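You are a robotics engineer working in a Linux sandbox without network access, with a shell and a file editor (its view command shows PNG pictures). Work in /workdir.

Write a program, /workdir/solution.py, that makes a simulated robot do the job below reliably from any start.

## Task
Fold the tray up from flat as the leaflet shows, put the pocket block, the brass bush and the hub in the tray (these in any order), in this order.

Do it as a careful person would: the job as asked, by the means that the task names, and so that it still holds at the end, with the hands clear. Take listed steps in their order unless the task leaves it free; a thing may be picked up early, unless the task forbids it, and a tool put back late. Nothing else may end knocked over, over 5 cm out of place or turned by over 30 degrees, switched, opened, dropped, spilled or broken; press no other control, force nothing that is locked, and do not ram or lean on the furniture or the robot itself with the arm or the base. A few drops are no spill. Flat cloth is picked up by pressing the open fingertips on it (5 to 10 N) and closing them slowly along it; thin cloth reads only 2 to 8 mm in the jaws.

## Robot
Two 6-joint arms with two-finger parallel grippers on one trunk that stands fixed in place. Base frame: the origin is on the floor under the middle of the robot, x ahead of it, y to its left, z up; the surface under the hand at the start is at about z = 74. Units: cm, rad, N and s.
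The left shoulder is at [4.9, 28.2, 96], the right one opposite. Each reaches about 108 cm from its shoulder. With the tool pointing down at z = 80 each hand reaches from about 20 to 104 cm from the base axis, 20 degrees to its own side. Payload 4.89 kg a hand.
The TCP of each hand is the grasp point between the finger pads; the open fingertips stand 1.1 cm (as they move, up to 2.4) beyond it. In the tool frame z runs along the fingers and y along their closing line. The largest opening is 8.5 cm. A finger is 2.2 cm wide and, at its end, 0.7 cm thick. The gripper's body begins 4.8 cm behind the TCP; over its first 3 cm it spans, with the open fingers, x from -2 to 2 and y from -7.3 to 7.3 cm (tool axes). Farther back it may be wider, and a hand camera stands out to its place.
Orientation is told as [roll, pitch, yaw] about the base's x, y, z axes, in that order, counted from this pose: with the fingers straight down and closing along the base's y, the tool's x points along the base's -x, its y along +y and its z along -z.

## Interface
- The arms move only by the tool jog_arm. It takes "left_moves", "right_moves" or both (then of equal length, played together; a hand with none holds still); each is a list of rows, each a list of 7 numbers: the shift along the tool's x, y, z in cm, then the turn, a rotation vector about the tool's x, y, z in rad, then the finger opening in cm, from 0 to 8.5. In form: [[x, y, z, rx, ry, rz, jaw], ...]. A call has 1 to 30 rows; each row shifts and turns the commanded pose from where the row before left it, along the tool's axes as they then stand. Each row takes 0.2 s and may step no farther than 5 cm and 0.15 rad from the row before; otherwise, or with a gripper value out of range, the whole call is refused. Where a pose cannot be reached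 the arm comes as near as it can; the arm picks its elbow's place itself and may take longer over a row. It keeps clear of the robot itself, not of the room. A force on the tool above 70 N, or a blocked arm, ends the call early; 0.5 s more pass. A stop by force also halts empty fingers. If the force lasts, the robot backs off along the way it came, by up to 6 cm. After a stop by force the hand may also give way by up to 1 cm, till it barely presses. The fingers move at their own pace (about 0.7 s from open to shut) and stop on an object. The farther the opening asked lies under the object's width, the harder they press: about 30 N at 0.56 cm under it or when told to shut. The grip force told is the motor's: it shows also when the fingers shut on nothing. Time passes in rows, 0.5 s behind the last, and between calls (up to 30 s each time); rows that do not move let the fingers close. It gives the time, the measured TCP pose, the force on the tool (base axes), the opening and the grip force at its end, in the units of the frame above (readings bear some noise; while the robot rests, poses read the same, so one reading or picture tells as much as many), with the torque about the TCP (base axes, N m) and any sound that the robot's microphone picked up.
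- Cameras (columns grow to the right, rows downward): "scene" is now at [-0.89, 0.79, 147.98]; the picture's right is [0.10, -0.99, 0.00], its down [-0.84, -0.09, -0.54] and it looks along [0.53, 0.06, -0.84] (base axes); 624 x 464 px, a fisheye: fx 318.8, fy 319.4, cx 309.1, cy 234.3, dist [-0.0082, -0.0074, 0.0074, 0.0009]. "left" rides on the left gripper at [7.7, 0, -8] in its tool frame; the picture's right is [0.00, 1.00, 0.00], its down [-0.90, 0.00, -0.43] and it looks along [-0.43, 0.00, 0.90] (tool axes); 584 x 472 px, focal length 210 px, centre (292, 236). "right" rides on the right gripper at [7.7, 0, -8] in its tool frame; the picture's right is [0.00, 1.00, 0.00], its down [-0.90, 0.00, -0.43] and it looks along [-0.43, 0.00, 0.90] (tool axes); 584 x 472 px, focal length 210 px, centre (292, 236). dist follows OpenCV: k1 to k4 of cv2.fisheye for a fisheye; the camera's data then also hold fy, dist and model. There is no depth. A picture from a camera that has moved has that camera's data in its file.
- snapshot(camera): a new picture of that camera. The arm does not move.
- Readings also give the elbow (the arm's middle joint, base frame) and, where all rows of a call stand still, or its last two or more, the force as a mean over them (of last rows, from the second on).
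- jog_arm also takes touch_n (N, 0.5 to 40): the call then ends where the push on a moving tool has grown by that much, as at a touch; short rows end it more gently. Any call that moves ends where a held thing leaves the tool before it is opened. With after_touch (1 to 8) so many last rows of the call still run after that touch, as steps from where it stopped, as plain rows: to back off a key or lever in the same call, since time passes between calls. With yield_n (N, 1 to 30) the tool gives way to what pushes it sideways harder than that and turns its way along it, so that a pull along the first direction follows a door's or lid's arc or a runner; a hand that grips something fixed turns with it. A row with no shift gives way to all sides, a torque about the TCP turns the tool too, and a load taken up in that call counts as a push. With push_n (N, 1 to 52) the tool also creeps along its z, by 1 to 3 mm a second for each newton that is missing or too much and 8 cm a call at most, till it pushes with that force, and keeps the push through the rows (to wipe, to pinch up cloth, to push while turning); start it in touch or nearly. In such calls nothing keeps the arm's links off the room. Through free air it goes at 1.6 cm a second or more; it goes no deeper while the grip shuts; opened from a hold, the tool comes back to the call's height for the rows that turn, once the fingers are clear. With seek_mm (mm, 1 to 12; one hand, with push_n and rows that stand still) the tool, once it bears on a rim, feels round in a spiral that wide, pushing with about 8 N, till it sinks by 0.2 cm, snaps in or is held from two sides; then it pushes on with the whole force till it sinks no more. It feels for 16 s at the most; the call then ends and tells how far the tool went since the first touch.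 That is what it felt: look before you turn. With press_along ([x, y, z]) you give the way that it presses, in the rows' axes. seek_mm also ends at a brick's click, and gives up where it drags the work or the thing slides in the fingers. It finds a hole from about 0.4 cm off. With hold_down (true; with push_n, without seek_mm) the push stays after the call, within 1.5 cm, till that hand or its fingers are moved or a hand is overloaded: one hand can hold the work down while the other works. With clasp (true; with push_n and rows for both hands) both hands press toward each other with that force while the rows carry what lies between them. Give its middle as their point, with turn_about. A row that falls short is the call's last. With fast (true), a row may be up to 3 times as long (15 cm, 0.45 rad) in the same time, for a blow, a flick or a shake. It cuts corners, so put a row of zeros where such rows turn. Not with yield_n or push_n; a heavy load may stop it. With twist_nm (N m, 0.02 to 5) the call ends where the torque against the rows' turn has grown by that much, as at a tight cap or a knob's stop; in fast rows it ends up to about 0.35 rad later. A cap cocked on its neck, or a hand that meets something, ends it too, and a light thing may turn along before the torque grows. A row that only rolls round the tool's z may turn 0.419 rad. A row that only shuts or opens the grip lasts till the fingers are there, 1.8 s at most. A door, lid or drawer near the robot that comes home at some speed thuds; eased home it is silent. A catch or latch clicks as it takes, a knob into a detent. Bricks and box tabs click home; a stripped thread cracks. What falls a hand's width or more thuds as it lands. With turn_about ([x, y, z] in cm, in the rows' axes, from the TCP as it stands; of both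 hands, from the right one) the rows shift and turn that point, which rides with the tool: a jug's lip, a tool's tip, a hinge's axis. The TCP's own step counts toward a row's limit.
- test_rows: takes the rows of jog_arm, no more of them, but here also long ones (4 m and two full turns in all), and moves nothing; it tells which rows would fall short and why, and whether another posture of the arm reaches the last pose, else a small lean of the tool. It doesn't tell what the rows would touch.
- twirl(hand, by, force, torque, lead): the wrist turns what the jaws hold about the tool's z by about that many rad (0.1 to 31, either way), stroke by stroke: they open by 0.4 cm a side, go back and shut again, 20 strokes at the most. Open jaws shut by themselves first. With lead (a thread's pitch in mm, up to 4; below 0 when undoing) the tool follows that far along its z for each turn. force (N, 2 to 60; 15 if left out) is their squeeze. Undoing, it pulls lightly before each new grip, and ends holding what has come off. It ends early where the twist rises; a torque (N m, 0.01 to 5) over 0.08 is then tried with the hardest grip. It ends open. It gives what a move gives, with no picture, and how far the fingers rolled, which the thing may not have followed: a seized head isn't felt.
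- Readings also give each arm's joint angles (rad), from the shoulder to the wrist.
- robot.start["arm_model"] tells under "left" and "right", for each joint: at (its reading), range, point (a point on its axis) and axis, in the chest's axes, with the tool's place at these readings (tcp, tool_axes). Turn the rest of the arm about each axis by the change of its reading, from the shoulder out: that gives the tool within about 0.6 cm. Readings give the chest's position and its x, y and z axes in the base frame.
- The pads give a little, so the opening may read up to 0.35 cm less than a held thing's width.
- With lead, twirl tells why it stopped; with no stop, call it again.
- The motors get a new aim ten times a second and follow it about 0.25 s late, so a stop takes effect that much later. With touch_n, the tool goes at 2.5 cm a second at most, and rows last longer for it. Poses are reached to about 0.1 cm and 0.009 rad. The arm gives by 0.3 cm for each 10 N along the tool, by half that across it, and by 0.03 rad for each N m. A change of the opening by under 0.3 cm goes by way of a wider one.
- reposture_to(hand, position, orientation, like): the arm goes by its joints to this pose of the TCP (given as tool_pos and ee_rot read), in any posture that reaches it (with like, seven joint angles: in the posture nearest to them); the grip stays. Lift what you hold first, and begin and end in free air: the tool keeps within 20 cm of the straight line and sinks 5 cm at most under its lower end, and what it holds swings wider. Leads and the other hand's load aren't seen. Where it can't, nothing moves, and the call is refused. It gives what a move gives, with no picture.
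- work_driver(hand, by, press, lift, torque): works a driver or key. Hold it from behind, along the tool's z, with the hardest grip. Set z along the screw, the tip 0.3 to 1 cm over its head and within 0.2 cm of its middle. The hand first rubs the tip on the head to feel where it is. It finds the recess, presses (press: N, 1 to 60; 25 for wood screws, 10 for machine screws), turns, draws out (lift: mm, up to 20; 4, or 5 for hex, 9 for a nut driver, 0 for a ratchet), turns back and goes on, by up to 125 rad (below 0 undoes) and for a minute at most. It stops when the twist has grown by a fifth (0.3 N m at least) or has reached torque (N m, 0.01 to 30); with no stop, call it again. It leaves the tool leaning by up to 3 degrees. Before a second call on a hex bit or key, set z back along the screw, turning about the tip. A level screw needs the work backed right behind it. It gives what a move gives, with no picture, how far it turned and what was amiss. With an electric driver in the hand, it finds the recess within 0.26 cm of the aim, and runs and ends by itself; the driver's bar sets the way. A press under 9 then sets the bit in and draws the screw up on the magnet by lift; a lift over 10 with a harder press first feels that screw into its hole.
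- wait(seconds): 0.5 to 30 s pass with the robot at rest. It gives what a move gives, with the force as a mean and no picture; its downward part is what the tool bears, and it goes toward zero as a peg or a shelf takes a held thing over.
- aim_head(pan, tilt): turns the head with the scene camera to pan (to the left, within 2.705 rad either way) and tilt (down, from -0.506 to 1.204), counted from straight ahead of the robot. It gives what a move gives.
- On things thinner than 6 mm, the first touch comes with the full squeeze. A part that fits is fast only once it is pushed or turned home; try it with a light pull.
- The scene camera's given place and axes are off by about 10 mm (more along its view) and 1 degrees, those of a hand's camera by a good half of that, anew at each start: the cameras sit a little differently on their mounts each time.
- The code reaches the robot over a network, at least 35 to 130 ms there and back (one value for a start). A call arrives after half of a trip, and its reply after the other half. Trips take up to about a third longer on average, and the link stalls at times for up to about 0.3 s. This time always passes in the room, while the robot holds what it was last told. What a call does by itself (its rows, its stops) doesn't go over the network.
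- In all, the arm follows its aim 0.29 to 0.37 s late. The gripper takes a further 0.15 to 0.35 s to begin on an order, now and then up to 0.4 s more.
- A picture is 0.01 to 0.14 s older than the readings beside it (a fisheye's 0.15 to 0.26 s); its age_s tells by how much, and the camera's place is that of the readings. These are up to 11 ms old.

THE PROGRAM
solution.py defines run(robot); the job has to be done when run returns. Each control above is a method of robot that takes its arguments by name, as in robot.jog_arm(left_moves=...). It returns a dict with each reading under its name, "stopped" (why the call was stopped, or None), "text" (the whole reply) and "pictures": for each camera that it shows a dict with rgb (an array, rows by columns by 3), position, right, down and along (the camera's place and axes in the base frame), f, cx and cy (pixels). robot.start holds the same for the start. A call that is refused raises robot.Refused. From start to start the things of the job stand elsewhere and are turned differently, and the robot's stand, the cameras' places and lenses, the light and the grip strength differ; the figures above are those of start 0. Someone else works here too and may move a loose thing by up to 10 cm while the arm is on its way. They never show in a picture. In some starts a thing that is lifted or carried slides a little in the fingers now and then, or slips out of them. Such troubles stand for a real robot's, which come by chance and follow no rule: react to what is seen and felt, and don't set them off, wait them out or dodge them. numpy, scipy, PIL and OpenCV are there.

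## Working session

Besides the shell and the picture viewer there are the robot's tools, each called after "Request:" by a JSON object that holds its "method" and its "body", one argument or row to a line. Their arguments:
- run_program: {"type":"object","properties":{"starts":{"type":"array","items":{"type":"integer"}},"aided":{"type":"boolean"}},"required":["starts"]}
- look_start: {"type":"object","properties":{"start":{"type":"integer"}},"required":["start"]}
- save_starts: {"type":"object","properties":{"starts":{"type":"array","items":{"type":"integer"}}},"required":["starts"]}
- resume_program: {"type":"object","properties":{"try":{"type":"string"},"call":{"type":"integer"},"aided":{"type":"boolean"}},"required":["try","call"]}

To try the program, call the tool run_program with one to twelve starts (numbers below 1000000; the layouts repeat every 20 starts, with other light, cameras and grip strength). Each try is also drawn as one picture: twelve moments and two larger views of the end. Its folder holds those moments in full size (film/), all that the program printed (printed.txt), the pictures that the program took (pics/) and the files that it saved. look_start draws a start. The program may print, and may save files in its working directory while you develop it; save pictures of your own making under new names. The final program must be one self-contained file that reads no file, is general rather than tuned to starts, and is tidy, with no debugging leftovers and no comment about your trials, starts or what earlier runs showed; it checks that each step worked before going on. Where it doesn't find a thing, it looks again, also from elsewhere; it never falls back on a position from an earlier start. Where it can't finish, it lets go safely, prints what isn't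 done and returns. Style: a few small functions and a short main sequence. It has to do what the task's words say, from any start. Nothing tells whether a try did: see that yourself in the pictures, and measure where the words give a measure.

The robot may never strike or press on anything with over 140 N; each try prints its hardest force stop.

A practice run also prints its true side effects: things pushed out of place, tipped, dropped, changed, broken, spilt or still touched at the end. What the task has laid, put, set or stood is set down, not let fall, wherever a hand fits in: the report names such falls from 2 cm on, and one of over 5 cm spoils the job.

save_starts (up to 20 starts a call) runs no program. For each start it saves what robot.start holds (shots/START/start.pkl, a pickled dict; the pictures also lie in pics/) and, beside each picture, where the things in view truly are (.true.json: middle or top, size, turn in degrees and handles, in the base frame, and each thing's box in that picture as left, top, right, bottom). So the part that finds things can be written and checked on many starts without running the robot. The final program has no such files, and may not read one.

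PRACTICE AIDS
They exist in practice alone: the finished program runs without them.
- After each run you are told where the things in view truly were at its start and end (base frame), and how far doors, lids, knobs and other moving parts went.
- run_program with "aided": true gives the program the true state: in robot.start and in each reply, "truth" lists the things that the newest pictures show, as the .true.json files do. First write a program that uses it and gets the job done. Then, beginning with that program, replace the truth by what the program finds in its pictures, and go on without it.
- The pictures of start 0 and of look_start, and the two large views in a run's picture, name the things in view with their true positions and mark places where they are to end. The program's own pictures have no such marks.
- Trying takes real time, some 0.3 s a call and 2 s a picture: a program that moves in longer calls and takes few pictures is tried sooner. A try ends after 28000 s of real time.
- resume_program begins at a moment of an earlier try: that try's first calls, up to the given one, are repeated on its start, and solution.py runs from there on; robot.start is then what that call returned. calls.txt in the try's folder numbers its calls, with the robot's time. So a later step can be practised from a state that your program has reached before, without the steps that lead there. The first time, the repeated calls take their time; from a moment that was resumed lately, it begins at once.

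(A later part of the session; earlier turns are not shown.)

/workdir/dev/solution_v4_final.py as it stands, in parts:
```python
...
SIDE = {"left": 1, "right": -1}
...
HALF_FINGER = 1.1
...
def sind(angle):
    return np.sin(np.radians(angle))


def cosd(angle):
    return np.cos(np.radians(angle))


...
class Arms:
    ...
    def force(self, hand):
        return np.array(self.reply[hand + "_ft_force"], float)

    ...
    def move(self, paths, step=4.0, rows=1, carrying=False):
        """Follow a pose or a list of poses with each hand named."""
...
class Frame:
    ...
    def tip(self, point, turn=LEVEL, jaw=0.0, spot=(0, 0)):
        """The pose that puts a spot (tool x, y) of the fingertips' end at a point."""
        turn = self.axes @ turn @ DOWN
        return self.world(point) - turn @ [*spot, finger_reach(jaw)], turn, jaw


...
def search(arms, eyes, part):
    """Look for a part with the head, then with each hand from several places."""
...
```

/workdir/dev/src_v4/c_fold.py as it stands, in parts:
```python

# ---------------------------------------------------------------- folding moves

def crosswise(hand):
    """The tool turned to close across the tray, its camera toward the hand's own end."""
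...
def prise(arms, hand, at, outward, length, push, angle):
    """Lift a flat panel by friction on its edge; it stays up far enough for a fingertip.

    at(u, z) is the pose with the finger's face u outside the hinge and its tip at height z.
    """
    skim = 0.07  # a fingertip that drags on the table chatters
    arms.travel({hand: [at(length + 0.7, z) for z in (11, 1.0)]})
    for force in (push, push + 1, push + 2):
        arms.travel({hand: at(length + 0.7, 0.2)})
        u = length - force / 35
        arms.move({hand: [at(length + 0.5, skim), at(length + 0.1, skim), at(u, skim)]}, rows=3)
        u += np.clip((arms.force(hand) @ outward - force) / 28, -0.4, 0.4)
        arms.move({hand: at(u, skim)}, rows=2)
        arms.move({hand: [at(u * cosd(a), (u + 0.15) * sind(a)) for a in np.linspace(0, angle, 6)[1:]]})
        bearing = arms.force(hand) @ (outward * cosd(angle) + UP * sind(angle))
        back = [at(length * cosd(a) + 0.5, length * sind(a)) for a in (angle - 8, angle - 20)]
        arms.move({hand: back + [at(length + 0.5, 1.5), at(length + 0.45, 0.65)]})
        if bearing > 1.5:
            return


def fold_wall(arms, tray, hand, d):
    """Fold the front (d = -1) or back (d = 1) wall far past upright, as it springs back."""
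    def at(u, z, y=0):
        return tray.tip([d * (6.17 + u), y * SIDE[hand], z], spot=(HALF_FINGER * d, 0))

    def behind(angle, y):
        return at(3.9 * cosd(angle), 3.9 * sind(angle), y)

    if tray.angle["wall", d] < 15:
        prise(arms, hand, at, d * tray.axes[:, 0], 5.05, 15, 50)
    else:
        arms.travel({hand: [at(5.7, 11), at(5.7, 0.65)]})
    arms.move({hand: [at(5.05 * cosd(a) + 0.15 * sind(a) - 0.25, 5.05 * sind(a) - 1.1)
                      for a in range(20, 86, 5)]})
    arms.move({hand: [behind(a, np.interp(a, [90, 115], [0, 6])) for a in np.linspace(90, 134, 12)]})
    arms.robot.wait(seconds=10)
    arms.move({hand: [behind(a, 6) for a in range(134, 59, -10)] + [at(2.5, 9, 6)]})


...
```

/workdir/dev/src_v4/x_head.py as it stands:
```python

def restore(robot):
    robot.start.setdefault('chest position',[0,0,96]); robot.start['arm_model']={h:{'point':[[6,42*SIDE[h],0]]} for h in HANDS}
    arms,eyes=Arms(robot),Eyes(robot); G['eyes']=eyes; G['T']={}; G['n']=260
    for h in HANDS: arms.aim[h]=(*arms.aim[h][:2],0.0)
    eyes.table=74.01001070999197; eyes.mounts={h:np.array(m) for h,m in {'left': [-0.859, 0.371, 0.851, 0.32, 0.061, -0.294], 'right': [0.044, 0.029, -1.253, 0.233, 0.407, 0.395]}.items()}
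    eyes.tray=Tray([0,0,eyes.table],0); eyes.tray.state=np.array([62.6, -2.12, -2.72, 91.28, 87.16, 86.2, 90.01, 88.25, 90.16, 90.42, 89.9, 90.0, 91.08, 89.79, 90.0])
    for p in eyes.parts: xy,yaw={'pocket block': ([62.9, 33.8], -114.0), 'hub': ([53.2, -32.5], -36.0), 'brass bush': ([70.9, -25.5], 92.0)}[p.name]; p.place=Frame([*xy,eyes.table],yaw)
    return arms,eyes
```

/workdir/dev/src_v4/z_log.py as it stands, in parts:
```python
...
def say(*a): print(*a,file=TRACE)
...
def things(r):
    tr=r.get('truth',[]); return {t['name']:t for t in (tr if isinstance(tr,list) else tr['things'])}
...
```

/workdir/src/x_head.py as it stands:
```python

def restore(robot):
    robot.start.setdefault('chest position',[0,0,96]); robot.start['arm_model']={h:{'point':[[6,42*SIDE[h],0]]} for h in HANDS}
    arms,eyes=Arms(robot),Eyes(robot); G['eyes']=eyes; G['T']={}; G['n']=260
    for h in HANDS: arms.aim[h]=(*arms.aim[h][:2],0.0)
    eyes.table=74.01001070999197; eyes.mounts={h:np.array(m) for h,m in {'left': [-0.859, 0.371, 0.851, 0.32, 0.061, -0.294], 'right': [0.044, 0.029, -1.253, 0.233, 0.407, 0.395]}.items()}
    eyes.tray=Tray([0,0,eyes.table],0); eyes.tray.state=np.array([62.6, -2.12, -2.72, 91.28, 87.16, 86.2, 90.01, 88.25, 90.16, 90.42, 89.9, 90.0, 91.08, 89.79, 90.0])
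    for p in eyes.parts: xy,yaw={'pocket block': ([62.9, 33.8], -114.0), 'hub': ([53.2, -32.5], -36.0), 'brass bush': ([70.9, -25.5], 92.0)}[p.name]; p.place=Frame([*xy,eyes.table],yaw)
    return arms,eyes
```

```bash
cd /workdir && sed -n '/hold_floor/,$p' runs/049_start109/trace.txt | head -42 | cut -c1-210; echo ...; grep -n "prise" runs/04[234]_start*/trace.txt | grep fold_wall | awk '{print}' | python3 -c "
import sys,re
best={}
for l in sys.stdin:
    r=l.split('/')[1]; m=re.search(r'\|[lr] c .*? F (\S+) (\S+) (\S+)',l)
    if m:
        F=[float(x) for x in m.groups()]; n=sum(x*x for x in F)**.5
        if n>best.get(r,(0,))[0]: best[r]=(round(n),F)
for k,v in best.items(): print(k,v)
"
```

```text
 18 26s raise_wall/hold_floor |R c 3.00 -0.56 9.23 t 2.98 -0.95 9.38 F -0 -0 0 w 0.03/35  
 19 SEE ise_wall/hold_floor/check_tray/follow_tray q 0.98 at 59.4 -4.3 -26.0 err 0.01 -0.01 
 20 28s raise_wall/hold_floor |R c 3.00 -0.56 1.73 t 2.97 -0.29 2.06 F -0 -1 0 w 0.03/35  
 21 30s raise_wall/hold_floor |R c 3.00 -0.56 -0.27 t 2.95 -0.42 0.37 F -3 -4 20 w 0.03/34  
 22 31s raise_wall/hold_floor/lean_on |R c 2.77 -0.65 -0.69 t 2.96 -0.42 0.35 F -0 -0 29 w 0.03/34  
 23 33s raise_wall/hold_floor/lean_on |R c 2.61 -0.66 -0.74 t 2.95 -0.42 0.35 F 3 -1 31 w 0.03/34  
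 24 SEE ise_wall/hold_floor/check_tray/follow_tray q 0.97 at 59.4 -4.3 -26.0 err -0.08 -0.00 
 25 36s raise_wall/fold_wall/prise |L c -13.02 0.00 1.00 t -12.75 -0.02 1.28 F -0 -0 -1 w 0.02/34 |r c 2.61 -0.67 -0.74 t 2.94 -0.42 0.35 F 2 -2 32 w 0.03/34  
 26 37s raise_wall/fold_wall/prise |L c -13.02 0.00 0.20 t -13.14 0.03 0.13 F 1 -0 0 w 0.02/35 |r c 2.61 -0.67 -0.74 t 2.94 -0.42 0.35 F 4 -2 31 w 0.03/34  
 27 40s raise_wall/fold_wall/prise |L c -11.89 0.00 0.07 t -12.31 0.07 0.03 F -12 -0 8 w 0.02/33 |r c 2.61 -0.67 -0.74 t 2.95 -0.42 0.35 F 4 -1 31 w 0.03/34  
 28 41s raise_wall/fold_wall/prise |L c -11.77 0.00 0.07 t -12.31 0.07 0.03 F -16 2 8 w 0.02/33 |r c 2.61 -0.67 -0.74 t 2.95 -0.43 0.35 F 3 -2 31 w 0.03/35  
 29 42s raise_wall/fold_wall/prise |L c -10.16 0.00 3.56 t -11.81 0.11 1.56 F -0 0 -0 w 0.02/35 |r c 2.61 -0.67 -0.74 t 3.03 -0.47 0.49 F -0 -2 4 w 0.03/35 STOP stopped in row 5 (right hand): the force on the t
 30 44s let_go/rise |L c -11.81 0.11 12.00 t -12.05 0.07 12.30 F 0 -0 1 w 0.02/35 |r c 3.03 -0.47 0.49 t 3.06 -0.45 0.49 F -0 -1 5 w 0.03/34  stops so far: 1, the hardest at 70 N
 31 46s let_go/rise |R c 3.03 -0.47 12.00 t 3.03 -0.36 11.64 F 0 -0 -0 w 0.03/35  stops so far: 1, the hardest at 70 N
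 32 47s withdraw/rise |R c 3.03 -0.47 12.36 t 3.03 -0.38 12.07 F 0 1 -0 w 0.03/35  stops so far: 1, the hardest at 70 N
 33 49s withdraw |L c 3.00 12.00 15.00 t 2.74 12.17 15.20 F -0 0 -0 w 0.02/34 |R c 3.00 -12.00 15.00 t 3.10 -11.86 15.05 F 1 -0 1 w 0.03/35  stops so far: 1, the hardest at 70 N
 35 SEE follow_tray q 0.98 at 59.7 -4.3 -26.2 err 0.01 -0.02 
 36 52s raise_wall/hold_floor |R c 3.00 -0.56 9.23 t 3.02 -0.77 8.86 F -1 0 0 w 0.03/34  stops so far: 1, the hardest at 70 N
 37 SEE ise_wall/hold_floor/check_tray/follow_tray q 0.98 at 59.7 -4.4 -26.2 err -0.01 -0.06 
 38 53s raise_wall/hold_floor |R c 3.00 -0.56 1.73 t 2.98 -0.72 1.84 F 0 0 -0 w 0.03/34  stops so far: 1, the hardest at 70 N
 39 55s raise_wall/hold_floor |R c 3.00 -0.56 -0.27 t 2.94 -0.37 0.41 F -2 -2 14 w 0.03/34  stops so far: 1, the hardest at 70 N
 40 57s raise_wall/hold_floor/lean_on |R c 2.79 -0.61 -0.94 t 2.94 -0.38 0.38 F 1 -4 26 w 0.03/34  stops so far: 1, the hardest at 70 N
 41 58s raise_wall/hold_floor/lean_on |R c 2.66 -0.71 -1.13 t 2.94 -0.37 0.37 F 3 -3 29 w 0.03/34  stops so far: 1, the hardest at 70 N
 42 SEE ise_wall/hold_floor/check_tray/follow_tray q 0.98 at 59.7 -4.3 -26.2 err -0.06 -0.03 
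 43 62s raise_wall/fold_wall/prise |L c -13.02 -0.00 1.00 t -13.24 -0.38 0.82 F -0 0 0 w 0.02/34 |r c 2.62 -0.76 -1.13 t 2.90 -0.42 0.37 F 2 -3 29 w 0.03/35  stops so far: 1, the hardest at 70 N
 44 63s raise_wall/fold_wall/prise |L c -13.02 -0.00 0.20 t -12.91 0.05 0.12 F 1 -0 -0 w 0.02/35 |r c 2.62 -0.76 -1.13 t 2.90 -0.42 0.37 F 1 -3 29 w 0.03/35  stops so far: 1, the hardest at 70 N
 45 65s raise_wall/fold_wall/prise |L c -11.89 -0.00 0.07 t -12.26 0.08 0.16 F -15 -1 1 w 0.02/33 |r c 2.62 -0.76 -1.13 t 2.92 -0.41 0.37 F 4 -2 29 w 0.03/34  stops so far: 1, the hardest at 70 N
 46 66s raise_wall/fold_wall/prise |L c -11.88 -0.00 0.07 t -12.24 0.10 0.15 F -16 -1 4 w 0.02/33 |r c 2.62 -0.76 -1.13 t 2.94 -0.40 0.38 F 4 -3 28 w 0.03/35  stops so far: 1, the hardest at 70 N
 47 68s raise_wall/fold_wall/prise |L c -10.23 -0.00 3.65 t -10.38 0.02 4.02 F -14 4 8 w 0.02/33 |r c 2.62 -0.76 -1.13 t 3.00 -0.40 0.36 F 5 -4 28 w 0.03/35  stops so far: 1, the hardest at 70 N
 48 70s raise_wall/fold_wall/prise |L c -12.77 -0.00 0.65 t -12.63 -0.03 0.71 F 1 -1 2 w 0.02/35 |r c 2.62 -0.76 -1.13 t 3.00 -0.40 0.36 F 5 -2 28 w 0.03/34  stops so far: 1, the hardest at 70 N
 49 73s raise_wall/fold_wall |L c -7.61 -0.00 3.93 t -7.60 0.09 4.06 F -12 1 1 w 0.02/32 |r c 2.62 -0.76 -1.13 t 3.00 -0.38 0.34 F 7 -1 29 w 0.03/35  stops so far: 1, the hardest at 70 N
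 50 76s raise_wall/fold_wall |L c -4.56 6.00 2.81 t -4.30 6.06 3.13 F -6 -2 4 w 0.02/33 |r c 2.62 -0.76 -1.13 t 2.98 -0.38 0.36 F 5 -2 28 w 0.03/35  stops so far: 1, the hardest at 70 N
 52 90s raise_wall/fold_wall |L c -9.77 6.00 9.00 t -9.47 6.01 9.26 F -1 0 0 w 0.02/34 |r c 2.62 -0.76 -1.13 t 2.97 -0.36 0.36 F 4 -1 29 w 0.03/35  stops so far: 1, the hardest at 70 N
 53 91s raise_wall/review/withdraw/rise |L c -9.77 6.00 11.74 t -9.53 6.09 11.93 F -1 -0 0 w 0.02/35 |r c 2.62 -0.76 -1.13 t 2.97 -0.35 0.36 F 5 -1 29 w 0.03/34  stops so far: 1, the hardest at 70 N
 54 93s raise_wall/review/withdraw |L c 3.00 12.00 15.00 t 3.53 11.79 14.98 F -0 0 -0 w 0.02/34 |r c 2.62 -0.76 -1.13 t 2.97 -0.35 0.36 F 4 -1 30 w 0.03/34  stops so far: 1, the hardest at 70 N
 55 95s raise_wall/review/withdraw/rise |R c 2.62 -0.76 10.51 t 2.51 -0.43 10.47 F -0 1 0 w 0.03/34  stops so far: 1, the hardest at 70 N
 56 96s raise_wall/review/withdraw |R c 3.00 -12.00 15.00 t 3.16 -11.71 15.04 F -1 -0 -0 w 0.03/34  stops so far: 1, the hardest at 70 N
 58 SEE raise_wall/review/follow_tray q 0.98 at 59.7 -4.3 -26.3 err 0.02 0.05 w-=81/80
 59 99s raise_wall/hold_floor |L c -3.00 0.56 9.23 t -3.14 0.77 9.55 F -1 1 0 w 0.02/35  stops so far: 1, the hardest at 70 N
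 60 SEE ise_wall/hold_floor/check_tray/follow_tray q 0.96 at 59.8 -4.3 -26.3 err 0.05 0.05 w-=81/80
 61 101s raise_wall/hold_floor |L c -3.00 0.56 1.73 t -2.97 0.46 1.83 F 0 -1 0 w 0.02/34  stops so far: 1, the hardest at 70 N
 62 103s raise_wall/hold_floor |L c -3.00 0.56 -0.27 t -3.14 0.61 0.37 F -8 -1 21 w 0.02/35  stops so far: 1, the hardest at 70 N
...
042_start20 (31, [-8.0, -1.0, 30.0])
042_start21 (31, [-7.0, 1.0, 30.0])
042_start22 (34, [-7.0, 2.0, 33.0])
042_start24 (31, [-9.0, 1.0, 30.0])
042_start25 (31, [2.0, -2.0, 31.0])
042_start26 (32, [-6.0, -2.0, 31.0])
043_start29 (31, [-6.0, 0.0, 30.0])
043_start30 (32, [-8.0, 1.0, 31.0])
043_start31 (32, [-8.0, 1.0, 31.0])
043_start34 (32, [-8.0, -2.0, 31.0])
043_start36 (32, [4.0, 0.0, 32.0])
043_start37 (31, [-6.0, -1.0, 30.0])
043_start38 (30, [-9.0, -1.0, 29.0])
044_start27 (32, [-5.0, 0.0, 32.0])
044_start54 (33, [-9.0, -1.0, 32.0])
044_start56 (31, [-5.0, 2.0, 31.0])
044_start59 (30, [3.0, -1.0, 30.0])
```

```bash
cd /workdir && python3 - <<'EOF'
import glob,re
rows=[]
for f in sorted(glob.glob('runs/0[34]*_start*/trace.txt')):
    L=open(f).read().split('\n')
    for i,l in enumerate(L):
        if 'prise' in l:
            m=re.search(r'\|[LR] c (\S+) (\S+) (\S+) t (\S+) (\S+) (\S+) F (\S+) (\S+) (\S+)',l)
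            if not m: continue
            v=[float(x) for x in m.groups()]
            if v[2]>2.5 and i>0 and 'prise' in L[i-1]:
                p=[float(x) for x in re.search(r'\|[LR] c (\S+) (\S+) (\S+) t (\S+) (\S+) (\S+) F (\S+) (\S+) (\S+)',L[i-1]).groups()]
                if abs(p[2]-0.07)<0.03: rows.append((f.split('/')[1],'wall' if 'fold_wall' in l else 'flap',p[5],p[8],max(abs(p[6]),abs(p[7])),'STOP' in l, v[6:9]))
print(len(rows))
import numpy as np
for k in('wall','flap'):
    R=[r for r in rows if r[1]==k]
    print(k,len(R),'z',np.percentile([r[2] for r in R],[0,10,50,90,100]),'Fz',np.percentile([r[3] for r in R],[0,10,50,90,100]))
    print(' drag:',[(r[0][:3]+r[0][9:],r[2],r[3],r[5]) for r in R if r[3]>=6])
    print(' weak:',[(r[0][:3]+r[0][9:],r[2],r[3],r[6]) for r in R if np.linalg.norm(r[6])<3])
print([r for r in rows if r[5]])
EOF
grep -l "force on the t" runs/0[34]*/trace.txt | tr '\n' ' '
```

```text
136
wall 67 z [0.    0.02  0.11  0.314 0.5  ] Fz [-1.  0.  2.  6.  8.]
 drag: [('0413', 0.11, 6.0, False), ('04220', 0.15, 6.0, False), ('04329', 0.14, 6.0, False), ('04331', 0.02, 7.0, False), ('04334', 0.02, 7.0, False), ('04454', 0.0, 6.0, False), ('04459', 0.03, 6.0, False), ('049109', 0.03, 8.0, True)]
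 weak: [('04220', 0.26, 1.0, [1.0, -0.0, 0.0]), ('04220', 0.29, 2.0, [-0.0, -0.0, -1.0]), ('04220', 0.5, -0.0, [0.0, 0.0, 0.0]), ('04226', 0.37, 0.0, [1.0, -0.0, -1.0]), ('04329', 0.3, -0.0, [-0.0, 0.0, -0.0]), ('04330', 0.31, -0.0, [-0.0, -0.0, 1.0]), ('04336', 0.27, 3.0, [1.0, -0.0, 0.0]), ('04427', 0.35, -0.0, [0.0, 1.0, -0.0]), ('04454', 0.22, 1.0, [0.0, 1.0, 0.0]), ('049109', 0.03, 8.0, [-0.0, 0.0, -0.0])]
flap 69 z [-0.01   0.01   0.06   0.214  0.29 ] Fz [-1.  0.  1.  5.  9.]
 drag: [('04226', 0.27, 6.0, False), ('04454', -0.01, 9.0, False)]
 weak: [('0327', 0.03, 3.0, [0.0, 1.0, 0.0]), ('0327', 0.1, 0.0, [0.0, 1.0, -0.0]), ('0327', 0.07, -1.0, [-0.0, 0.0, -1.0]), ('04112', 0.04, 4.0, [-1.0, 1.0, 0.0]), ('04113', 0.07, 2.0, [0.0, 0.0, -0.0]), ('04113', 0.1, 0.0, [0.0, 0.0, -0.0]), ('04113', 0.12, 0.0, [0.0, 0.0, 0.0]), ('04115', 0.01, 1.0, [-1.0, -0.0, 0.0]), ('04119', 0.01, 0.0, [0.0, 0.0, -0.0]), ('04119', 0.1, 2.0, [0.0, -0.0, -1.0]), ('04226', 0.27, 6.0, [1.0, -0.0, 1.0])]
[('041_start19', 'flap', 0.01, 0.0, 11.0, True, [0.0, 0.0, -0.0]), ('041_start19', 'flap', 0.1, 2.0, 12.0, True, [0.0, -0.0, -1.0]), ('049_start109', 'wall', 0.03, 8.0, 16.0, True, [-0.0, 0.0, -0.0])]
runs/032_start12/trace.txt runs/032_start13/trace.txt runs/032_start15/trace.txt runs/032_start19/trace.txt runs/032_start7/trace.txt runs/032_start8/trace.txt runs/041_start12/trace.txt runs/041_start13/trace.txt runs/041_start15/trace.txt runs/041_start19/trace.txt runs/041_start3/trace.txt runs/041_start8/trace.txt runs/042_start20/trace.txt runs/042_start21/trace.txt runs/042_start22/trace.txt runs/042_start24/trace.txt runs/042_start25/trace.txt runs/042_start26/trace.txt runs/043_start27/trace.txt runs/043_start29/trace.txt runs/043_start30/trace.txt runs/043_start31/trace.txt runs/043_start34/trace.txt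 runs/043_start36/trace.txt runs/043_start37/trace.txt runs/043_start38/trace.txt runs/044_start27/trace.txt runs/044_start54/trace.txt runs/044_start56/trace.txt runs/044_start59/trace.txt runs/045_start56/trace.txt runs/049_start109/trace.txt 
```

```bash
cd /workdir && cat dev/resume_head.py; cat src/x2.py | head -20; grep -h "STOP" runs/04[1-9]*/trace.txt | grep -i "force on the" | cut -c1-60 | head -20
```

```text
# resume_head.py RUN N -> prints code that restores the eyes as they were at call N
import pickle,sys,glob,numpy as np
L=pickle.load(open(glob.glob(f'/workdir/runs/{sys.argv[1]}/log.pkl')[0],'rb')); n=int(sys.argv[2])
e=min((x for x in L if x['n']>n),key=lambda x:x['n']); M={x['cam']:x['mount'].round(3).tolist() for x in L if x['cam']!='scene'}
P={}
for x in L:
    if x['n']<=e['n']:
        for k in('pocket block','hub','brass bush'):
            if k in x['truth']: P[k]=(x['truth'][k]['centre'][:2],x['truth'][k]['yaw'])
print(f'''
def restore(robot):
    robot.start.setdefault('chest position',[0,0,96]); robot.start['arm_model']={{h:{{'point':[[6,42*SIDE[h],0]]}} for h in HANDS}}
    arms,eyes=Arms(robot),Eyes(robot); G['eyes']=eyes; G['T']={{}}; G['n']={n}
    for h in HANDS: arms.aim[h]=(*arms.aim[h][:2],0.0)
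    eyes.table={e['table']}; eyes.mounts={{h:np.array(m) for h,m in {M}.items()}}
    eyes.tray=Tray([0,0,eyes.table],0); eyes.tray.state=np.array({e['state'].round(2).tolist()})
    for p in eyes.parts: xy,yaw={P}[p.name]; p.place=Frame([*xy,eyes.table],yaw)
    return arms,eyes
''')
def tell(eyes,tag):
    T={}
    for c in ('scene','left','right'): T.update(things(eyes.robot.snapshot(camera=c)))
    print(tag,'; '.join(f"{k} {fm(eyes.tray.local(T[k]['centre']),1)} tilt {T[k].get('tilt')}" for k in('pocket block','hub','brass bush') if k in T))
def spill(arms,eyes,part,where,height,tilt,axis='y'):
    hand=choose_hand(arms,eyes,part); pick_up(arms,eyes,part,hand)
    place=Frame(where,part.place.yaw)
    arms.travel({hand:place.tip([0,0,9],rot(axis,tilt))},carrying=True)
    arms.travel({hand:place.tip([0,0,height],rot(axis,tilt))},carrying=True)
    arms.move({hand:arms.shifted(hand,0,8.5)},rows=5)
    arms.travel({hand:[arms.shifted(hand,8*UP),place.tip([0,0,18],jaw=8.5)]}); withdraw(arms,eyes.tray,*HANDS); tell(eyes,'spilt '+part.name)
def finish(arms,eyes):
    for part in eyes.parts:
        eyes.follow_tray(HANDS) if part is eyes.parts[0] else None
        print(part.name,persist(arms,eyes,part.name,stow,part)); tell(eyes,'after')
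    print('inspect',persist(arms,eyes,'inspect',inspect))
  9 13s survey/lower |L c -0.06 3.10 -2.52 t 0.05 3.10 0.30 
293 613s stow/carry/set_down/lower |L c -0.01 4.28 -0.06 t 0
311 646s stow/carry/set_down/lower |R c -2.19 -4.28 0.66 t -
329 678s stow/carry/set_down/lower |R c 3.10 -4.32 0.31 t 3.
  9 12s survey/lower |R c -0.05 -3.00 -2.46 t -0.07 -3.00 0.
317 664s stow/carry/set_down/lower |L c 0.05 4.30 0.04 t 0.0
335 696s stow/carry/set_down/lower |R c -2.19 -4.32 0.69 t -
353 727s stow/carry/set_down/lower |R c 3.03 -4.28 0.32 t 3.
  9 12s survey/lower |R c -0.26 -3.13 -2.59 t -0.09 -3.05 0.
 31 47s raise_wall/make_room/carry/set_down/lower |R c -7.56
301 615s stow/carry/set_down/lower |L c 0.04 4.28 0.02 t 0.2
319 646s stow/carry/set_down/lower |R c -1.99 -4.32 0.76 t -
337 675s stow/carry/set_down/lower |R c 3.12 -4.31 0.30 t 3.
  9 12s survey/lower |L c 0.00 3.14 -2.82 t -0.02 3.02 0.31 
 31 45s raise_wall/make_room/carry/set_down/lower |R c 0.96 
203 417s lock_end/raise_end/stand_flap/prise |l c -0.56 1.71
221 444s lock_end/raise_end/stand_flap/prise |R c -0.00 -20.
309 608s stow/carry/set_down/lower |L c 0.11 4.39 -0.04 t 0.
327 639s stow/carry/set_down/lower |R c -2.11 -4.35 0.72 t -
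345 670s stow/carry/set_down/lower |R c 3.09 -4.34 0.25 t 3.
```

```bash
cd /workdir && python dev/resume_head.py 049_start109 22 > src/x_head.py && cat > src/x4.py <<'EOF'

def _run(robot):
    arms,eyes=restore(robot); tray=eyes.tray; hand='left'; d=-1
    def at(u, z, y=0):
        return tray.tip([d * (6.17 + u), y * SIDE[hand], z], spot=(HALF_FINGER * d, 0))
    u=11.77-6.17-1.1
    arms.aim[hand]=at(u,0.07)
    for a in np.linspace(0,50,11)[1:]:
        try: arms.move({hand: at(u * cosd(a), (u + 0.15) * sind(a))})
        except Trouble as t: print(t); break
        T=things(robot.snapshot(camera='left'))
        say('   ',a,arms.reply['right_moment'],T.get('tray front wall',{}).get('now'),T.get('tray',{}).get('centre'),T.get('tray',{}).get('tilt'))
EOF
dev/build.sh z_log.py x_head.py x4.py
```

```text
1295 ../solution.py
```

Request:
{"method": "resume_program", "body": {
  "try": "049_start109",
  "call": 28,
  "aided": true
}}

```text
start 109: the program ran to its end; ended at 51 s after 20 calls; force stops 0; side effects: despatch is still touched; despatch front is still touched; picture: runs/050_start109/film.png
truly, at the start (base frame, cm): tray middle [59.4, -4.3, 74.1], turned -116.0 degrees; pocket block middle [47.1, 22.7, 75.1], turned 91.0 degrees; tray inside top [59.8, -4.5, 74.3], turned -116.0 degrees; brass bush middle [59.9, -43.4, 75.6], turned -60.0 degrees; hub middle [53.3, -33.5, 75.3], turned 101.0 degrees; tray left front ear middle [57.6, 11.3, 74.1], turned to 0.0 degrees (shut 90.0, open 0.0); tray left inner wall middle [67.9, 12.9, 74.1], turned to 0.0 degrees (shut 90.0, open 0.0); tray left wall top middle [66.6, 10.3, 74.1], turned to 0.0 degrees (shut 90.0, open 0.0); tray left outer wall middle [65.3, 7.7, 74.1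], turned to 0.0 degrees (shut 90.0, open 0.0); tray left back ear middle [72.9, 3.8, 74.1], turned to 0.0 degrees (shut 90.0, open 0.0); tray right inner wall middle [51.0, -21.4, 74.1], turned to 0.0 degrees (shut 90.0, open 0.0); tray right wall top middle [52.2, -18.9, 74.1], turned to 0.0 degrees (shut 90.0, open 0.0); tray front wall middle [51.6, -0.4, 74.1], turned to 0.0 degrees (shut 90.0, open 0.0); tray right back ear middle [61.3, -19.9, 74.1], turned to 0.0 degrees (shut 90.0, open 0.0); tray right outer wall middle [53.5, -16.3, 74.1], turned to 0.0 degrees (shut 90.0, open 0.0); tray right front ear middle [45.9, -12.3, 74.1], turned to 0.0 degrees (shut 90.0, open 0.0)
truly, at the end (base frame, cm): tray middle [59.5, -4.3, 74.1], turned -116.0 degrees; pocket block middle [47.1, 22.7, 75.1], turned 91.0 degrees; tray inside top [59.9, -4.5, 74.3], turned -116.0 degrees; brass bush middle [59.9, -43.4, 75.6], turned -60.0 degrees; hub middle [53.3, -33.5, 75.3], turned 101.0 degrees; tray front wall middle [52.3, -0.8, 75.9], turned to 44.1 degrees (shut 90.0, open 0.0); tray back wall middle [67.4, -8.1, 74.1], turned to 0.0 degrees (shut 90.0, open 0.0); tray right outer wall middle [53.6, -16.3, 74.1], turned to 0.0 degrees (shut 90.0, open 0.0); tray right back ear middle [61.4, -19.9, 74.2], turned to 0.0 degrees (shut 90.0, open 0.0); tray right front ear middle [46.6, -12.7, 75.8], turned to 0.0 degrees (shut 90.0, open 0.0); tray left front ear middle [58.2, 11.0, 75.8], turned to 0.0 degrees (shut 90.0, open 0.0); tray right wall top middle [52.4, -18.9, 74.2], turned to -0.0 degrees (shut 90.0, open 0.0); tray left outer wall middle [65.4, 7.7, 74.1], turned to 0.0 degrees (shut 90.0, open 0.0); tray left back ear middle [73.0, 3.8, 74.2],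 turned to 0.0 degrees (shut 90.0, open 0.0); tray right inner wall middle [51.1, -21.5, 74.2], turned to -0.0 degrees (shut 90.0, open 0.0); tray left wall top middle [66.7, 10.3, 74.2], turned to -0.0 degrees (shut 90.0, open 0.0)
truly, parts that move: tray left front ear turns from 90 (shut) to 0 (open) degrees: 0 at the start, 0 to 0 on the way, 0 at the end; tray left inner wall turns from 90 (shut) to 0 (open) degrees: 0 at the start, 0 to 0 on the way, -0 at the end; tray left wall top turns from 90 (shut) to 0 (open) degrees: 0 at the start, 0 to 0 on the way, -0 at the end; tray left outer wall turns from 90 (shut) to 0 (open) degrees: 0 at the start, 0 to 0 on the way, 0 at the end; tray left back ear turns from 90 (shut) to 0 (open) degrees: 0 at the start, 0 to 0 on the way, 0 at the end; tray right inner wall turns from 90 (shut) to 0 (open) degrees: 0 at the start, 0 to 0 on the way, -0 at the end; tray right wall top turns from 90 (shut) to 0 (open) degrees: 0 at the start, 0 to 0 on the way, -0 at the end; tray front wall turns from 90 (shut) to 0 (open) degrees: 0 at the start, 0 to 44.1 on the way, 44.1 at the end
```

```bash
cd /workdir && cut -c1-200 runs/050_start109/trace.txt | head -22; sed -n '/hold_floor/,$p' runs/049_start109/trace.txt | grep STOP | head -1 | cut -c150-
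```

```text
 23 41s _run |L c -11.75 -0.00 0.41 t -12.30 0.05 0.10 F -11 1 -1 w 0.00/33 |r c 2.94 -0.43 0.35 t 2.94 -0.43 0.35 F 3 -2 30 w 0.01/35  
    5.0 [0.23, -0.11, -0.03] 0.7 [59.5, -4.3, 74.1] 0
 24 42s _run |L c -11.70 0.00 0.81 t -12.29 0.07 0.42 F -12 4 -1 w 0.00/32 |r c 2.94 -0.43 0.35 t 2.94 -0.43 0.35 F 4 -2 32 w 0.01/35  
    10.0 [0.19, -0.1, -0.04] 4.5 [59.5, -4.3, 74.1] 0
 25 44s _run |L c -11.62 -0.00 1.20 t -12.25 0.05 0.72 F -12 3 -3 w 0.00/33 |r c 2.94 -0.43 0.35 t 2.95 -0.43 0.35 F 5 -2 32 w 0.01/35  
    15.0 [0.19, -0.08, 0.02] 7.8 [59.5, -4.3, 74.1] 0
 26 45s _run |L c -11.50 0.00 1.59 t -12.17 0.05 1.08 F -12 2 -3 w 0.00/33 |r c 2.94 -0.43 0.35 t 2.95 -0.43 0.35 F 5 -1 31 w 0.01/34  
    20.0 [0.23, -0.1, -0.02] 11.8 [59.5, -4.3, 74.1] 0
 27 46s _run |L c -11.35 -0.00 1.97 t -12.04 0.01 1.53 F -15 2 -1 w 0.00/33 |r c 2.94 -0.43 0.35 t 2.96 -0.43 0.35 F 5 -2 31 w 0.01/34  
    25.0 [0.19, -0.1, -0.01] 16.7 [59.5, -4.3, 74.1] 0
 28 47s _run |L c -11.17 -0.00 2.33 t -11.88 0.01 1.99 F -17 2 -1 w 0.00/33 |r c 2.94 -0.43 0.35 t 2.98 -0.43 0.35 F 5 -1 31 w 0.01/34  
    30.0 [0.19, -0.12, -0.01] 22.0 [59.5, -4.3, 74.1] 0
 29 48s _run |L c -10.96 -0.00 2.67 t -11.66 0.01 2.45 F -18 2 3 w 0.00/33 |r c 2.94 -0.43 0.35 t 2.99 -0.43 0.35 F 6 -1 31 w 0.01/35  
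    35.0 [0.18, -0.16, 0.02] 27.7 [59.5, -4.3, 74.1] 0
 30 49s _run |L c -10.72 0.00 2.99 t -11.49 0.02 2.78 F -19 2 5 w 0.00/33 |r c 2.94 -0.43 0.35 t 2.99 -0.44 0.35 F 7 -0 32 w 0.01/34  
    40.0 [0.19, -0.15, -0.01] 32.0 [59.5, -4.3, 74.1] 0
 31 50s _run |L c -10.45 -0.00 3.29 t -11.19 -0.00 3.20 F -19 2 6 w 0.00/33 |r c 2.94 -0.43 0.35 t 3.00 -0.44 0.35 F 7 -1 30 w 0.01/35  
    45.0 [0.21, -0.18, 0.01] 37.6 [59.5, -4.3, 74.1] 0
 32 51s _run |L c -10.16 0.00 3.56 t -10.83 -0.01 3.64 F -17 2 10 w 0.00/33 |r c 2.94 -0.43 0.35 t 3.00 -0.44 0.35 F 7 -1 30 w 0.01/34  
    50.0 [0.17, -0.19, -0.02] 44.1 [59.5, -4.3, 74.1] 0
table 73.9797160956481 {'left': array([ 0.195,  0.468, -0.771, -0.598,  0.056,  0.06 ]), 'right': array([ 0.207,  0.589,  1.584, -0.008,  0.953,  0.134])}
.03/35 STOP stopped in row 5 (right hand): the force on the tool passed its limit at 70 N (the readings are from after the stops so far: 1, the hardest at 70 N
```

```bash
cd /workdir && cat > src/x4.py <<'EOF'

def _run(robot):
    arms,eyes=restore(robot); tray=eyes.tray; hand='left'; d=-1
    def at(u, z, y=0):
        return tray.tip([d * (6.17 + u), y * SIDE[hand], z], spot=(HALF_FINGER * d, 0))
    u=11.77-6.17-1.1
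    arms.aim[hand]=at(u,0.07)
    try: arms.move({hand: [at(u * cosd(a), (u + 0.15) * sind(a)) for a in np.linspace(0, 50, 6)[1:]]},rows=2)
    except Trouble as t: print(t)
    print(arms.force('left')@tray.axes,arms.force('right')@tray.axes)
EOF
dev/build.sh z_log.py x_head.py x4.py
```

```text
1293 ../solution.py
```

Request:
{"method": "resume_program", "body": {
  "try": "049_start109",
  "call": 28,
  "aided": true
}}

```text
start 109: the program ran to its end; ended at 43 s after 1 calls; force stops 0; side effects: despatch is still touched; despatch front is still touched; picture: runs/051_start109/film.png
truly, at the start (base frame, cm): tray middle [59.4, -4.3, 74.1], turned -116.0 degrees; pocket block middle [47.1, 22.7, 75.1], turned 91.0 degrees; tray inside top [59.8, -4.5, 74.3], turned -116.0 degrees; brass bush middle [59.9, -43.4, 75.6], turned -60.0 degrees; hub middle [53.3, -33.5, 75.3], turned 101.0 degrees; tray left front ear middle [57.6, 11.3, 74.1], turned to 0.0 degrees (shut 90.0, open 0.0); tray left inner wall middle [67.9, 12.9, 74.1], turned to 0.0 degrees (shut 90.0, open 0.0); tray left wall top middle [66.6, 10.3, 74.1], turned to 0.0 degrees (shut 90.0, open 0.0); tray left outer wall middle [65.3, 7.7, 74.1], turned to 0.0 degrees (shut 90.0, open 0.0); tray left back ear middle [72.9, 3.8, 74.1], turned to 0.0 degrees (shut 90.0, open 0.0); tray right inner wall middle [51.0, -21.4, 74.1], turned to 0.0 degrees (shut 90.0, open 0.0); tray right wall top middle [52.2, -18.9, 74.1], turned to 0.0 degrees (shut 90.0, open 0.0); tray front wall middle [51.6, -0.4, 74.1], turned to 0.0 degrees (shut 90.0, open 0.0); tray right back ear middle [61.3, -19.9, 74.1], turned to 0.0 degrees (shut 90.0, open 0.0); tray right outer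 wall middle [53.5, -16.3, 74.1], turned to 0.0 degrees (shut 90.0, open 0.0); tray right front ear middle [45.9, -12.3, 74.1], turned to 0.0 degrees (shut 90.0, open 0.0)
truly, at the end (base frame, cm): tray middle [59.5, -4.3, 74.1], turned -116.0 degrees; pocket block middle [47.1, 22.7, 75.1], turned 91.0 degrees; tray inside top [59.9, -4.5, 74.3], turned -116.0 degrees; brass bush middle [59.9, -43.4, 75.6], turned -60.0 degrees; hub middle [53.3, -33.5, 75.3], turned 101.0 degrees; tray front wall middle [52.4, -0.8, 76.0], turned to 44.7 degrees (shut 90.0, open 0.0); tray back wall middle [67.3, -8.1, 74.1], turned to 0.0 degrees (shut 90.0, open 0.0); tray right outer wall middle [53.6, -16.3, 74.1], turned to 0.0 degrees (shut 90.0, open 0.0); tray right back ear middle [61.4, -19.9, 74.1], turned to 0.0 degrees (shut 90.0, open 0.0); tray right front ear middle [46.6, -12.6, 75.9], turned to 0.0 degrees (shut 90.0, open 0.0); tray left front ear middle [58.3, 11.0, 75.9], turned to 0.0 degrees (shut 90.0, open 0.0); tray right wall top middle [52.3, -18.9, 74.2], turned to -0.0 degrees (shut 90.0, open 0.0); tray left outer wall middle [65.4, 7.7, 74.1], turned to 0.0 degrees (shut 90.0, open 0.0); tray left back ear middle [73.0, 3.8, 74.2], turned to 0.0 degrees (shut 90.0, open 0.0); tray right inner wall middle [51.1, -21.4, 74.2], turned to -0.0 degrees (shut 90.0, open 0.0); tray left wall top middle [66.7, 10.3, 74.2], turned to -0.0 degrees (shut 90.0, open 0.0)
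truly, parts that move: tray left front ear turns from 90 (shut) to 0 (open) degrees: 0 at the start, 0 to 0 on the way, 0 at the end; tray left inner wall turns from 90 (shut) to 0 (open) degrees: 0 at the start, 0 to 0 on the way, 0 at the end; tray left wall top turns from 90 (shut) to 0 (open) degrees: 0 at the start, 0 to 0 on the way, -0 at the end; tray left outer wall turns from 90 (shut) to 0 (open) degrees: 0 at the start, 0 to 0 on the way, 0 at the end; tray left back ear turns from 90 (shut) to 0 (open) degrees: 0 at the start, 0 to 0 on the way, 0 at the end; tray right inner wall turns from 90 (shut) to 0 (open) degrees: 0 at the start, 0 to 0 on the way, -0 at the end; tray right wall top turns from 90 (shut) to 0 (open) degrees: 0 at the start, 0 to 0 on the way, -0 at the end; tray front wall turns from 90 (shut) to 0 (open) degrees: 0 at the start, 0 to 44.7 on the way, 44.7 at the end
[-17.79881321   4.99322025  10.2       ] [ 6.21272945 -0.41472015 29.8       ]
```

```bash
cd /workdir && python3 - <<'EOF'
import re
p='src/c_fold.py'; s=open(p).read()
old="""        arms.move({hand: [at(u * cosd(a), (u + 0.15) * sind(a)) for a in np.linspace(0, angle, 6)[1:]]})
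"""
new="""        arms.move({hand: [at(u * cosd(a), (u + 0.15) * sind(a)) for a in np.linspace(0, angle, 11)[1:]]})
"""
assert old in s; s=s.replace(old,new)
s=s.replace("arms.robot.wait(seconds=10)","arms.robot.wait(seconds=DWELL)")
old="""# ---------------------------------------------------------------- folding moves

"""
assert old in s
s=s.replace(old,old+"DWELL = 10  # seconds for which a fold is held, so that its crease sets\n\n\n")
open(p,'w').write(s)
EOF
grep -n "DWELL" src/c_fold.py; cat src/x3.py; grep -n "choose_hand" runs/049_start109/trace.txt | head -2 | cut -c1-100; grep -B3 "choose_hand" runs/049_start109/trace.txt | head -4 | cut -c1-120; grep -n "seat_flap\|pinch_flap" runs/049_start109/trace.txt | grep -i click | cut -c1-40,130-260
```

```text
5:DWELL = 10  # seconds for which a fold is held, so that its crease sets
108:    arms.robot.wait(seconds=DWELL)
124:    arms.robot.wait(seconds=DWELL)
156:    arms.robot.wait(seconds=DWELL)
def _run(robot):
    arms,eyes=restore(robot); block,hub,bush=eyes.parts; tray=eyes.tray
    eyes.follow_tray(HANDS)
    spill(arms,eyes,bush,tray.world([-1,-3,0]),9,25,'x')
    spill(arms,eyes,block,tray.world([0,15.5,0]),9,30,'x')
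    spill(arms,eyes,hub,tray.world([-3,-14.5,0]),9,35,'x')
    finish(arms,eyes)
243:261 575s stow/choose_hand |R c 7.25 -36.69 22.00 t 7.32 -36.72 21.77 F -0 1 0 w 8.53/0  stops so
263:279 608s stow/choose_hand |L c -25.37 27.51 22.00 t -25.22 27.72 21.49 F 1 0 -0 w 8.53/0  stops 
257 568s lock_end/review/withdraw/rise |L c -0.14 3.72 10.65 t -0.30 3.96 10.61 F -1 -0 -0 w 0.00/34  stops so far: 1, t
258 572s lock_end/review/withdraw |L c 3.00 12.00 15.00 t 3.13 11.97 14.83 F 0 -0 -0 w 0.00/35  stops so far: 1, the har
260 SEE lock_end/review/follow_tray q 1.00 at 60.1 -4.1 -26.9 err 0.02 0.03 w+=89/88 e-+=88/90 e++=89/90 e--=87/90 e+-=8
261 575s stow/choose_hand |R c 7.25 -36.69 22.00 t 7.32 -36.72 21.77 F -0 1 0 w 8.53/0  stops so far: 1, the hardest at 
184:205 458s lock_end/seat_flap |L c -0.1, the hardest at 70 N
230:247 546s lock_end/pinch_flap |l c -00.51 F -0 -2 9 w 0.94/8  heard: click, click stops so far: 1, the hardest at 70 N
```

```bash
cd /workdir && grep "^205" runs/049_start109/trace.txt | cut -c150-; python dev/resume_head.py 049_start109 260 > src/x_head.py && sed -i 's/    for h in HANDS: arms.aim\[h\]=(\*arms.aim\[h\]\[:2\],0.0)/    for h in HANDS: arms.aim[h]=(*arms.aim[h][:2],0.0)/' src/x_head.py && dev/build.sh z_log.py x_head.py x2.py x3.py
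```

```text
1309 ../solution.py
```

Request:
{"method": "resume_program", "body": {
  "try": "049_start109",
  "call": 258,
  "aided": true
}}

```text
start 109: the program crashed; ended at 558 s after 3 calls; force stops 0; side effects: none; picture: runs/052_start109/film.png
truly, at the start (base frame, cm): tray middle [59.4, -4.3, 74.1], turned -116.0 degrees; pocket block middle [47.1, 22.7, 75.1], turned 91.0 degrees; tray inside top [59.8, -4.5, 74.3], turned -116.0 degrees; brass bush middle [59.9, -43.4, 75.6], turned -60.0 degrees; hub middle [53.3, -33.5, 75.3], turned 101.0 degrees; tray left front ear middle [57.6, 11.3, 74.1], turned to 0.0 degrees (shut 90.0, open 0.0); tray left inner wall middle [67.9, 12.9, 74.1], turned to 0.0 degrees (shut 90.0, open 0.0); tray left wall top middle [66.6, 10.3, 74.1], turned to 0.0 degrees (shut 90.0, open 0.0); tray left outer wall middle [65.3, 7.7, 74.1], turned to 0.0 degrees (shut 90.0, open 0.0); tray left back ear middle [72.9, 3.8, 74.1], turned to 0.0 degrees (shut 90.0, open 0.0); tray right inner wall middle [51.0, -21.4, 74.1], turned to 0.0 degrees (shut 90.0, open 0.0); tray right wall top middle [52.2, -18.9, 74.1], turned to 0.0 degrees (shut 90.0, open 0.0); tray front wall middle [51.6, -0.4, 74.1], turned to 0.0 degrees (shut 90.0, open 0.0); tray right back ear middle [61.3, -19.9, 74.1], turned to 0.0 degrees (shut 90.0, open 0.0); tray right outer wall middle [53.5, -16.3, 74.1], turned to 0.0 degrees (shut 90.0, open 0.0); tray right front ear middle [45.9, -12.3, 74.1], turned to 0.0 degrees (shut 90.0, open 0.0)
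truly, at the end (base frame, cm): tray middle [60.1, -3.4, 74.1], turned -120.0 degrees; pocket block middle [47.1, 22.7, 75.1], turned 91.0 degrees; tray inside top [60.5, -3.6, 74.3], turned -120.0 degrees; brass bush middle [59.9, -43.4, 75.6], turned -60.0 degrees; hub middle [53.3, -33.5, 75.3], turned 101.0 degrees; tray left back ear middle [74.1, 3.8, 74.2], turned to 0.0 degrees (shut 90.0, open 0.0); tray left outer wall middle [66.8, 8.2, 74.2], turned to 0.1 degrees (shut 90.0, open 0.0); tray left wall top middle [68.2, 10.7, 74.2], turned to -0.0 degrees (shut 90.0, open 0.0); tray left inner wall middle [69.6, 13.2, 74.2], turned to -0.0 degrees (shut 90.0, open 0.0); tray back wall middle [67.7, -7.7, 74.2], turned to 0.1 degrees (shut 90.0, open 0.0); tray left front ear middle [59.3, 12.3, 74.7], turned to -0.0 degrees (shut 90.0, open 0.0); tray leaflet middle [87.4, -5.3, 87.3], turned -98.0 degrees; tray right outer wall middle [53.4, -15.0, 74.2], turned to 0.0 degrees (shut 90.0, open 0.0); tray right back ear middle [61.0, -19.1, 74.2], turned to 0.1 degrees (shut 90.0, open 0.0); tray right wall top middle [52.0, -17.5, 74.2], turned to -0.0 degrees (shut 90.0, open 0.0); tray front wall middle [52.6, 0.9, 74.8], turned to 13.8 degrees (shut 90.0, open 0.0)
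truly, parts that move: tray left front ear turns from 90 (shut) to 0 (open) degrees: 0 at the start, 0 to 0 on the way, -0 at the end; tray left inner wall turns from 90 (shut) to 0 (open) degrees: 0 at the start, 0 to 0 on the way, -0 at the end; tray left wall top turns from 90 (shut) to 0 (open) degrees: 0 at the start, 0 to 0 on the way, -0 at the end; tray left outer wall turns from 90 (shut) to 0 (open) degrees: 0 at the start, 0 to 0.4 on the way, 0.1 at the end; tray left back ear turns from 90 (shut) to 0 (open) degrees: 0 at the start, 0 to 0 on the way, 0 at the end; tray right inner wall turns from 90 (shut) to 0 (open) degrees: 0 at the start, 0 to 0.1 on the way, -0 at the end; tray right wall top turns from 90 (shut) to 0 (open) degrees: 0 at the start, 0 to 0.4 on the way, -0 at the end; tray front wall turns from 90 (shut) to 0 (open) degrees: 0 at the start, 0 to 44.3 on the way, 13.8 at the end
Traceback (most recent call last):
  File "solution.py", line 1274, in run
    try: _run(robot)
         ~~~~^^^^^^^
  File "solution.py", line 1305, in _run
    eyes.follow_tray(HANDS)
    ~~~~~~~~~~~~~~~~^^^^^^^
  File "solution.py", line 641, in follow_tray
    raise Trouble("the tray cannot be made out")
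<run_path>.Trouble: the tray cannot be made out
```

```bash
cd /workdir && grep -B2 "choose_hand" runs/044_start59/trace.txt | head -7 | cut -c1-100
```

```text
 12 20s survey |L c 0.00 12.00 15.00 t -0.20 12.09 15.22 F -1 1 -1 w 0.00/24 |R c -0.00 -12.00 15.00
 15 23s survey |L c 3.00 12.00 15.00 t 2.96 11.86 14.97 F -0 -0 -0 w 0.00/24 |R c 3.00 -12.00 15.00 
 18 27s raise_wall/make_room/choose_hand |L c -21.15 29.73 22.00 t -21.43 29.49 21.95 F 0 0 0 w 8.52
--
261 560s lock_end/review/withdraw |L c 3.00 12.00 15.00 t 3.04 11.97 14.77 F -0 -1 0 w 0.02/32  
263 SEE lock_end/review/follow_tray q 1.00 at 55.8 1.0 -26.8 err -0.05 0.02 w+=88/88 e-+=87/90 e++=8
264 564s stow/choose_hand |R c 11.00 -34.78 22.00 t 10.96 -34.56 21.82 F 0 0 -0 w 8.51/0  
```

```bash
cd /workdir && python dev/resume_head.py 044_start59 261 > src/x_head.py && dev/build.sh z_log.py x_head.py x2.py x3.py
```

```text
1309 ../solution.py
```

Request:
{"method": "resume_program", "body": {
  "try": "044_start59",
  "call": 261,
  "aided": true
}}

```text
start 59: the program crashed; ended at 558 s after 3 calls; force stops 1, the hardest at 85 N; side effects: none; picture: runs/053_start59/film.png
truly, at the start (base frame, cm): tray middle [56.0, 0.9, 74.1], turned -116.0 degrees; pocket block middle [65.7, 35.1, 75.1], turned 12.0 degrees; tray inside top [56.3, 0.7, 74.3], turned -116.0 degrees; brass bush middle [44.4, -22.2, 75.6], turned -158.0 degrees; hub middle [71.7, -38.8, 75.3], turned 158.0 degrees; tray left wall top middle [63.1, 15.5, 74.1], turned to 0.0 degrees (shut 90.0, open 0.0); tray left inner wall middle [64.3, 18.1, 74.1], turned to 0.0 degrees (shut 90.0, open 0.0); tray left outer wall middle [61.8, 12.9, 74.1], turned to 0.0 degrees (shut 90.0, open 0.0); tray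 left front ear middle [54.0, 16.5, 74.1], turned to 0.0 degrees (shut 90.0, open 0.0); tray left back ear middle [69.4, 9.0, 74.1], turned to 0.0 degrees (shut 90.0, open 0.0); tray front wall middle [48.1, 4.7, 74.1], turned to 0.0 degrees (shut 90.0, open 0.0); tray back wall middle [63.8, -2.9, 74.1], turned to 0.0 degrees (shut 90.0, open 0.0); tray right back ear middle [57.9, -14.8, 74.1], turned to 0.0 degrees (shut 90.0, open 0.0); tray right inner wall middle [47.6, -16.4, 74.1], turned to 0.0 degrees (shut 90.0, open 0.0); tray right wall top middle [48.9, -13.8, 74.1], turned to 0.0 degrees (shut 90.0, open 0.0); tray right outer wall middle [50.1, -11.2, 74.1], turned to 0.0 degrees (shut 90.0, open 0.0)
truly, at the end (base frame, cm): tray middle [46.6, -14.5, 75.7], turned -119.0 degrees; pocket block middle [65.7, 35.1, 75.1], turned 12.0 degrees; tray inside top [47.0, -14.7, 75.9], turned -119.0 degrees; brass bush middle [43.8, -27.0, 75.6], turned -162.0 degrees; hub middle [71.7, -38.8, 75.3], turned 158.0 degrees; tray left front ear middle [48.3, -3.2, 77.1], turned to 91.7 degrees (shut 90.0, open 0.0); tray back wall middle [54.2, -18.7, 76.1], turned to 0.2 degrees (shut 90.0, open 0.0); tray front wall middle [40.9, -11.0, 78.0], turned to 80.1 degrees (shut 90.0, open 0.0); tray left outer wall middle [53.0, -2.9, 74.9], turned to 18.7 degrees (shut 90.0, open 0.0); tray left inner wall middle [55.6, 1.9, 76.4], turned to 12.2 degrees (shut 90.0, open 0.0); tray left back ear middle [60.5, -7.2, 74.5], turned to 2.3 degrees (shut 90.0, open 0.0); tray left wall top middle [54.4, -0.4, 75.4], turned to -1.6 degrees (shut 90.0, open 0.0); tray right front ear middle [38.2, -21.4, 79.8], turned to 87.4 degrees (shut 90.0, open 0.0); tray right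 outer wall middle [40.5, -25.2, 79.1], turned to 44.4 degrees (shut 90.0, open 0.0); tray right inner wall middle [39.1, -27.4, 84.1], turned to 23.3 degrees (shut 90.0, open 0.0); tray right wall top middle [39.6, -26.7, 81.4], turned to 1.0 degrees (shut 90.0, open 0.0)
truly, parts that move: tray left wall top turns from 90 (shut) to 0 (open) degrees: 0 at the start, -5.5 to 13.8 on the way, -1.6 at the end; tray left inner wall turns from 90 (shut) to 0 (open) degrees: 0 at the start, 0 to 48.3 on the way, 12.2 at the end; tray left outer wall turns from 90 (shut) to 0 (open) degrees: 0 at the start, 0 to 91.7 on the way, 18.7 at the end; tray left front ear turns from 90 (shut) to 0 (open) degrees: 0 at the start, -1.4 to 154 on the way, 91.7 at the end; tray left back ear turns from 90 (shut) to 0 (open) degrees: 0 at the start, 0 to 7.8 on the way, 2.3 at the end; tray front wall turns from 90 (shut) to 0 (open) degrees: 0 at the start, 0 to 134.9 on the way, 80.1 at the end; tray back wall turns from 90 (shut) to 0 (open) degrees: 0 at the start, 0 to 0.2 on the way, 0.2 at the end; tray right back ear turns from 90 (shut) to 0 (open) degrees: 0 at the start, 0 to 0.2 on the way, 0.2 at the end
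Traceback (most recent call last):
  File "solution.py", line 1274, in run
    try: _run(robot)
         ~~~~^^^^^^^
  File "solution.py", line 1305, in _run
    eyes.follow_tray(HANDS)
    ~~~~~~~~~~~~~~~~^^^^^^^
  File "solution.py", line 641, in follow_tray
    raise Trouble("the tray cannot be made out")
<run_path>.Trouble: the tray cannot be made out
```

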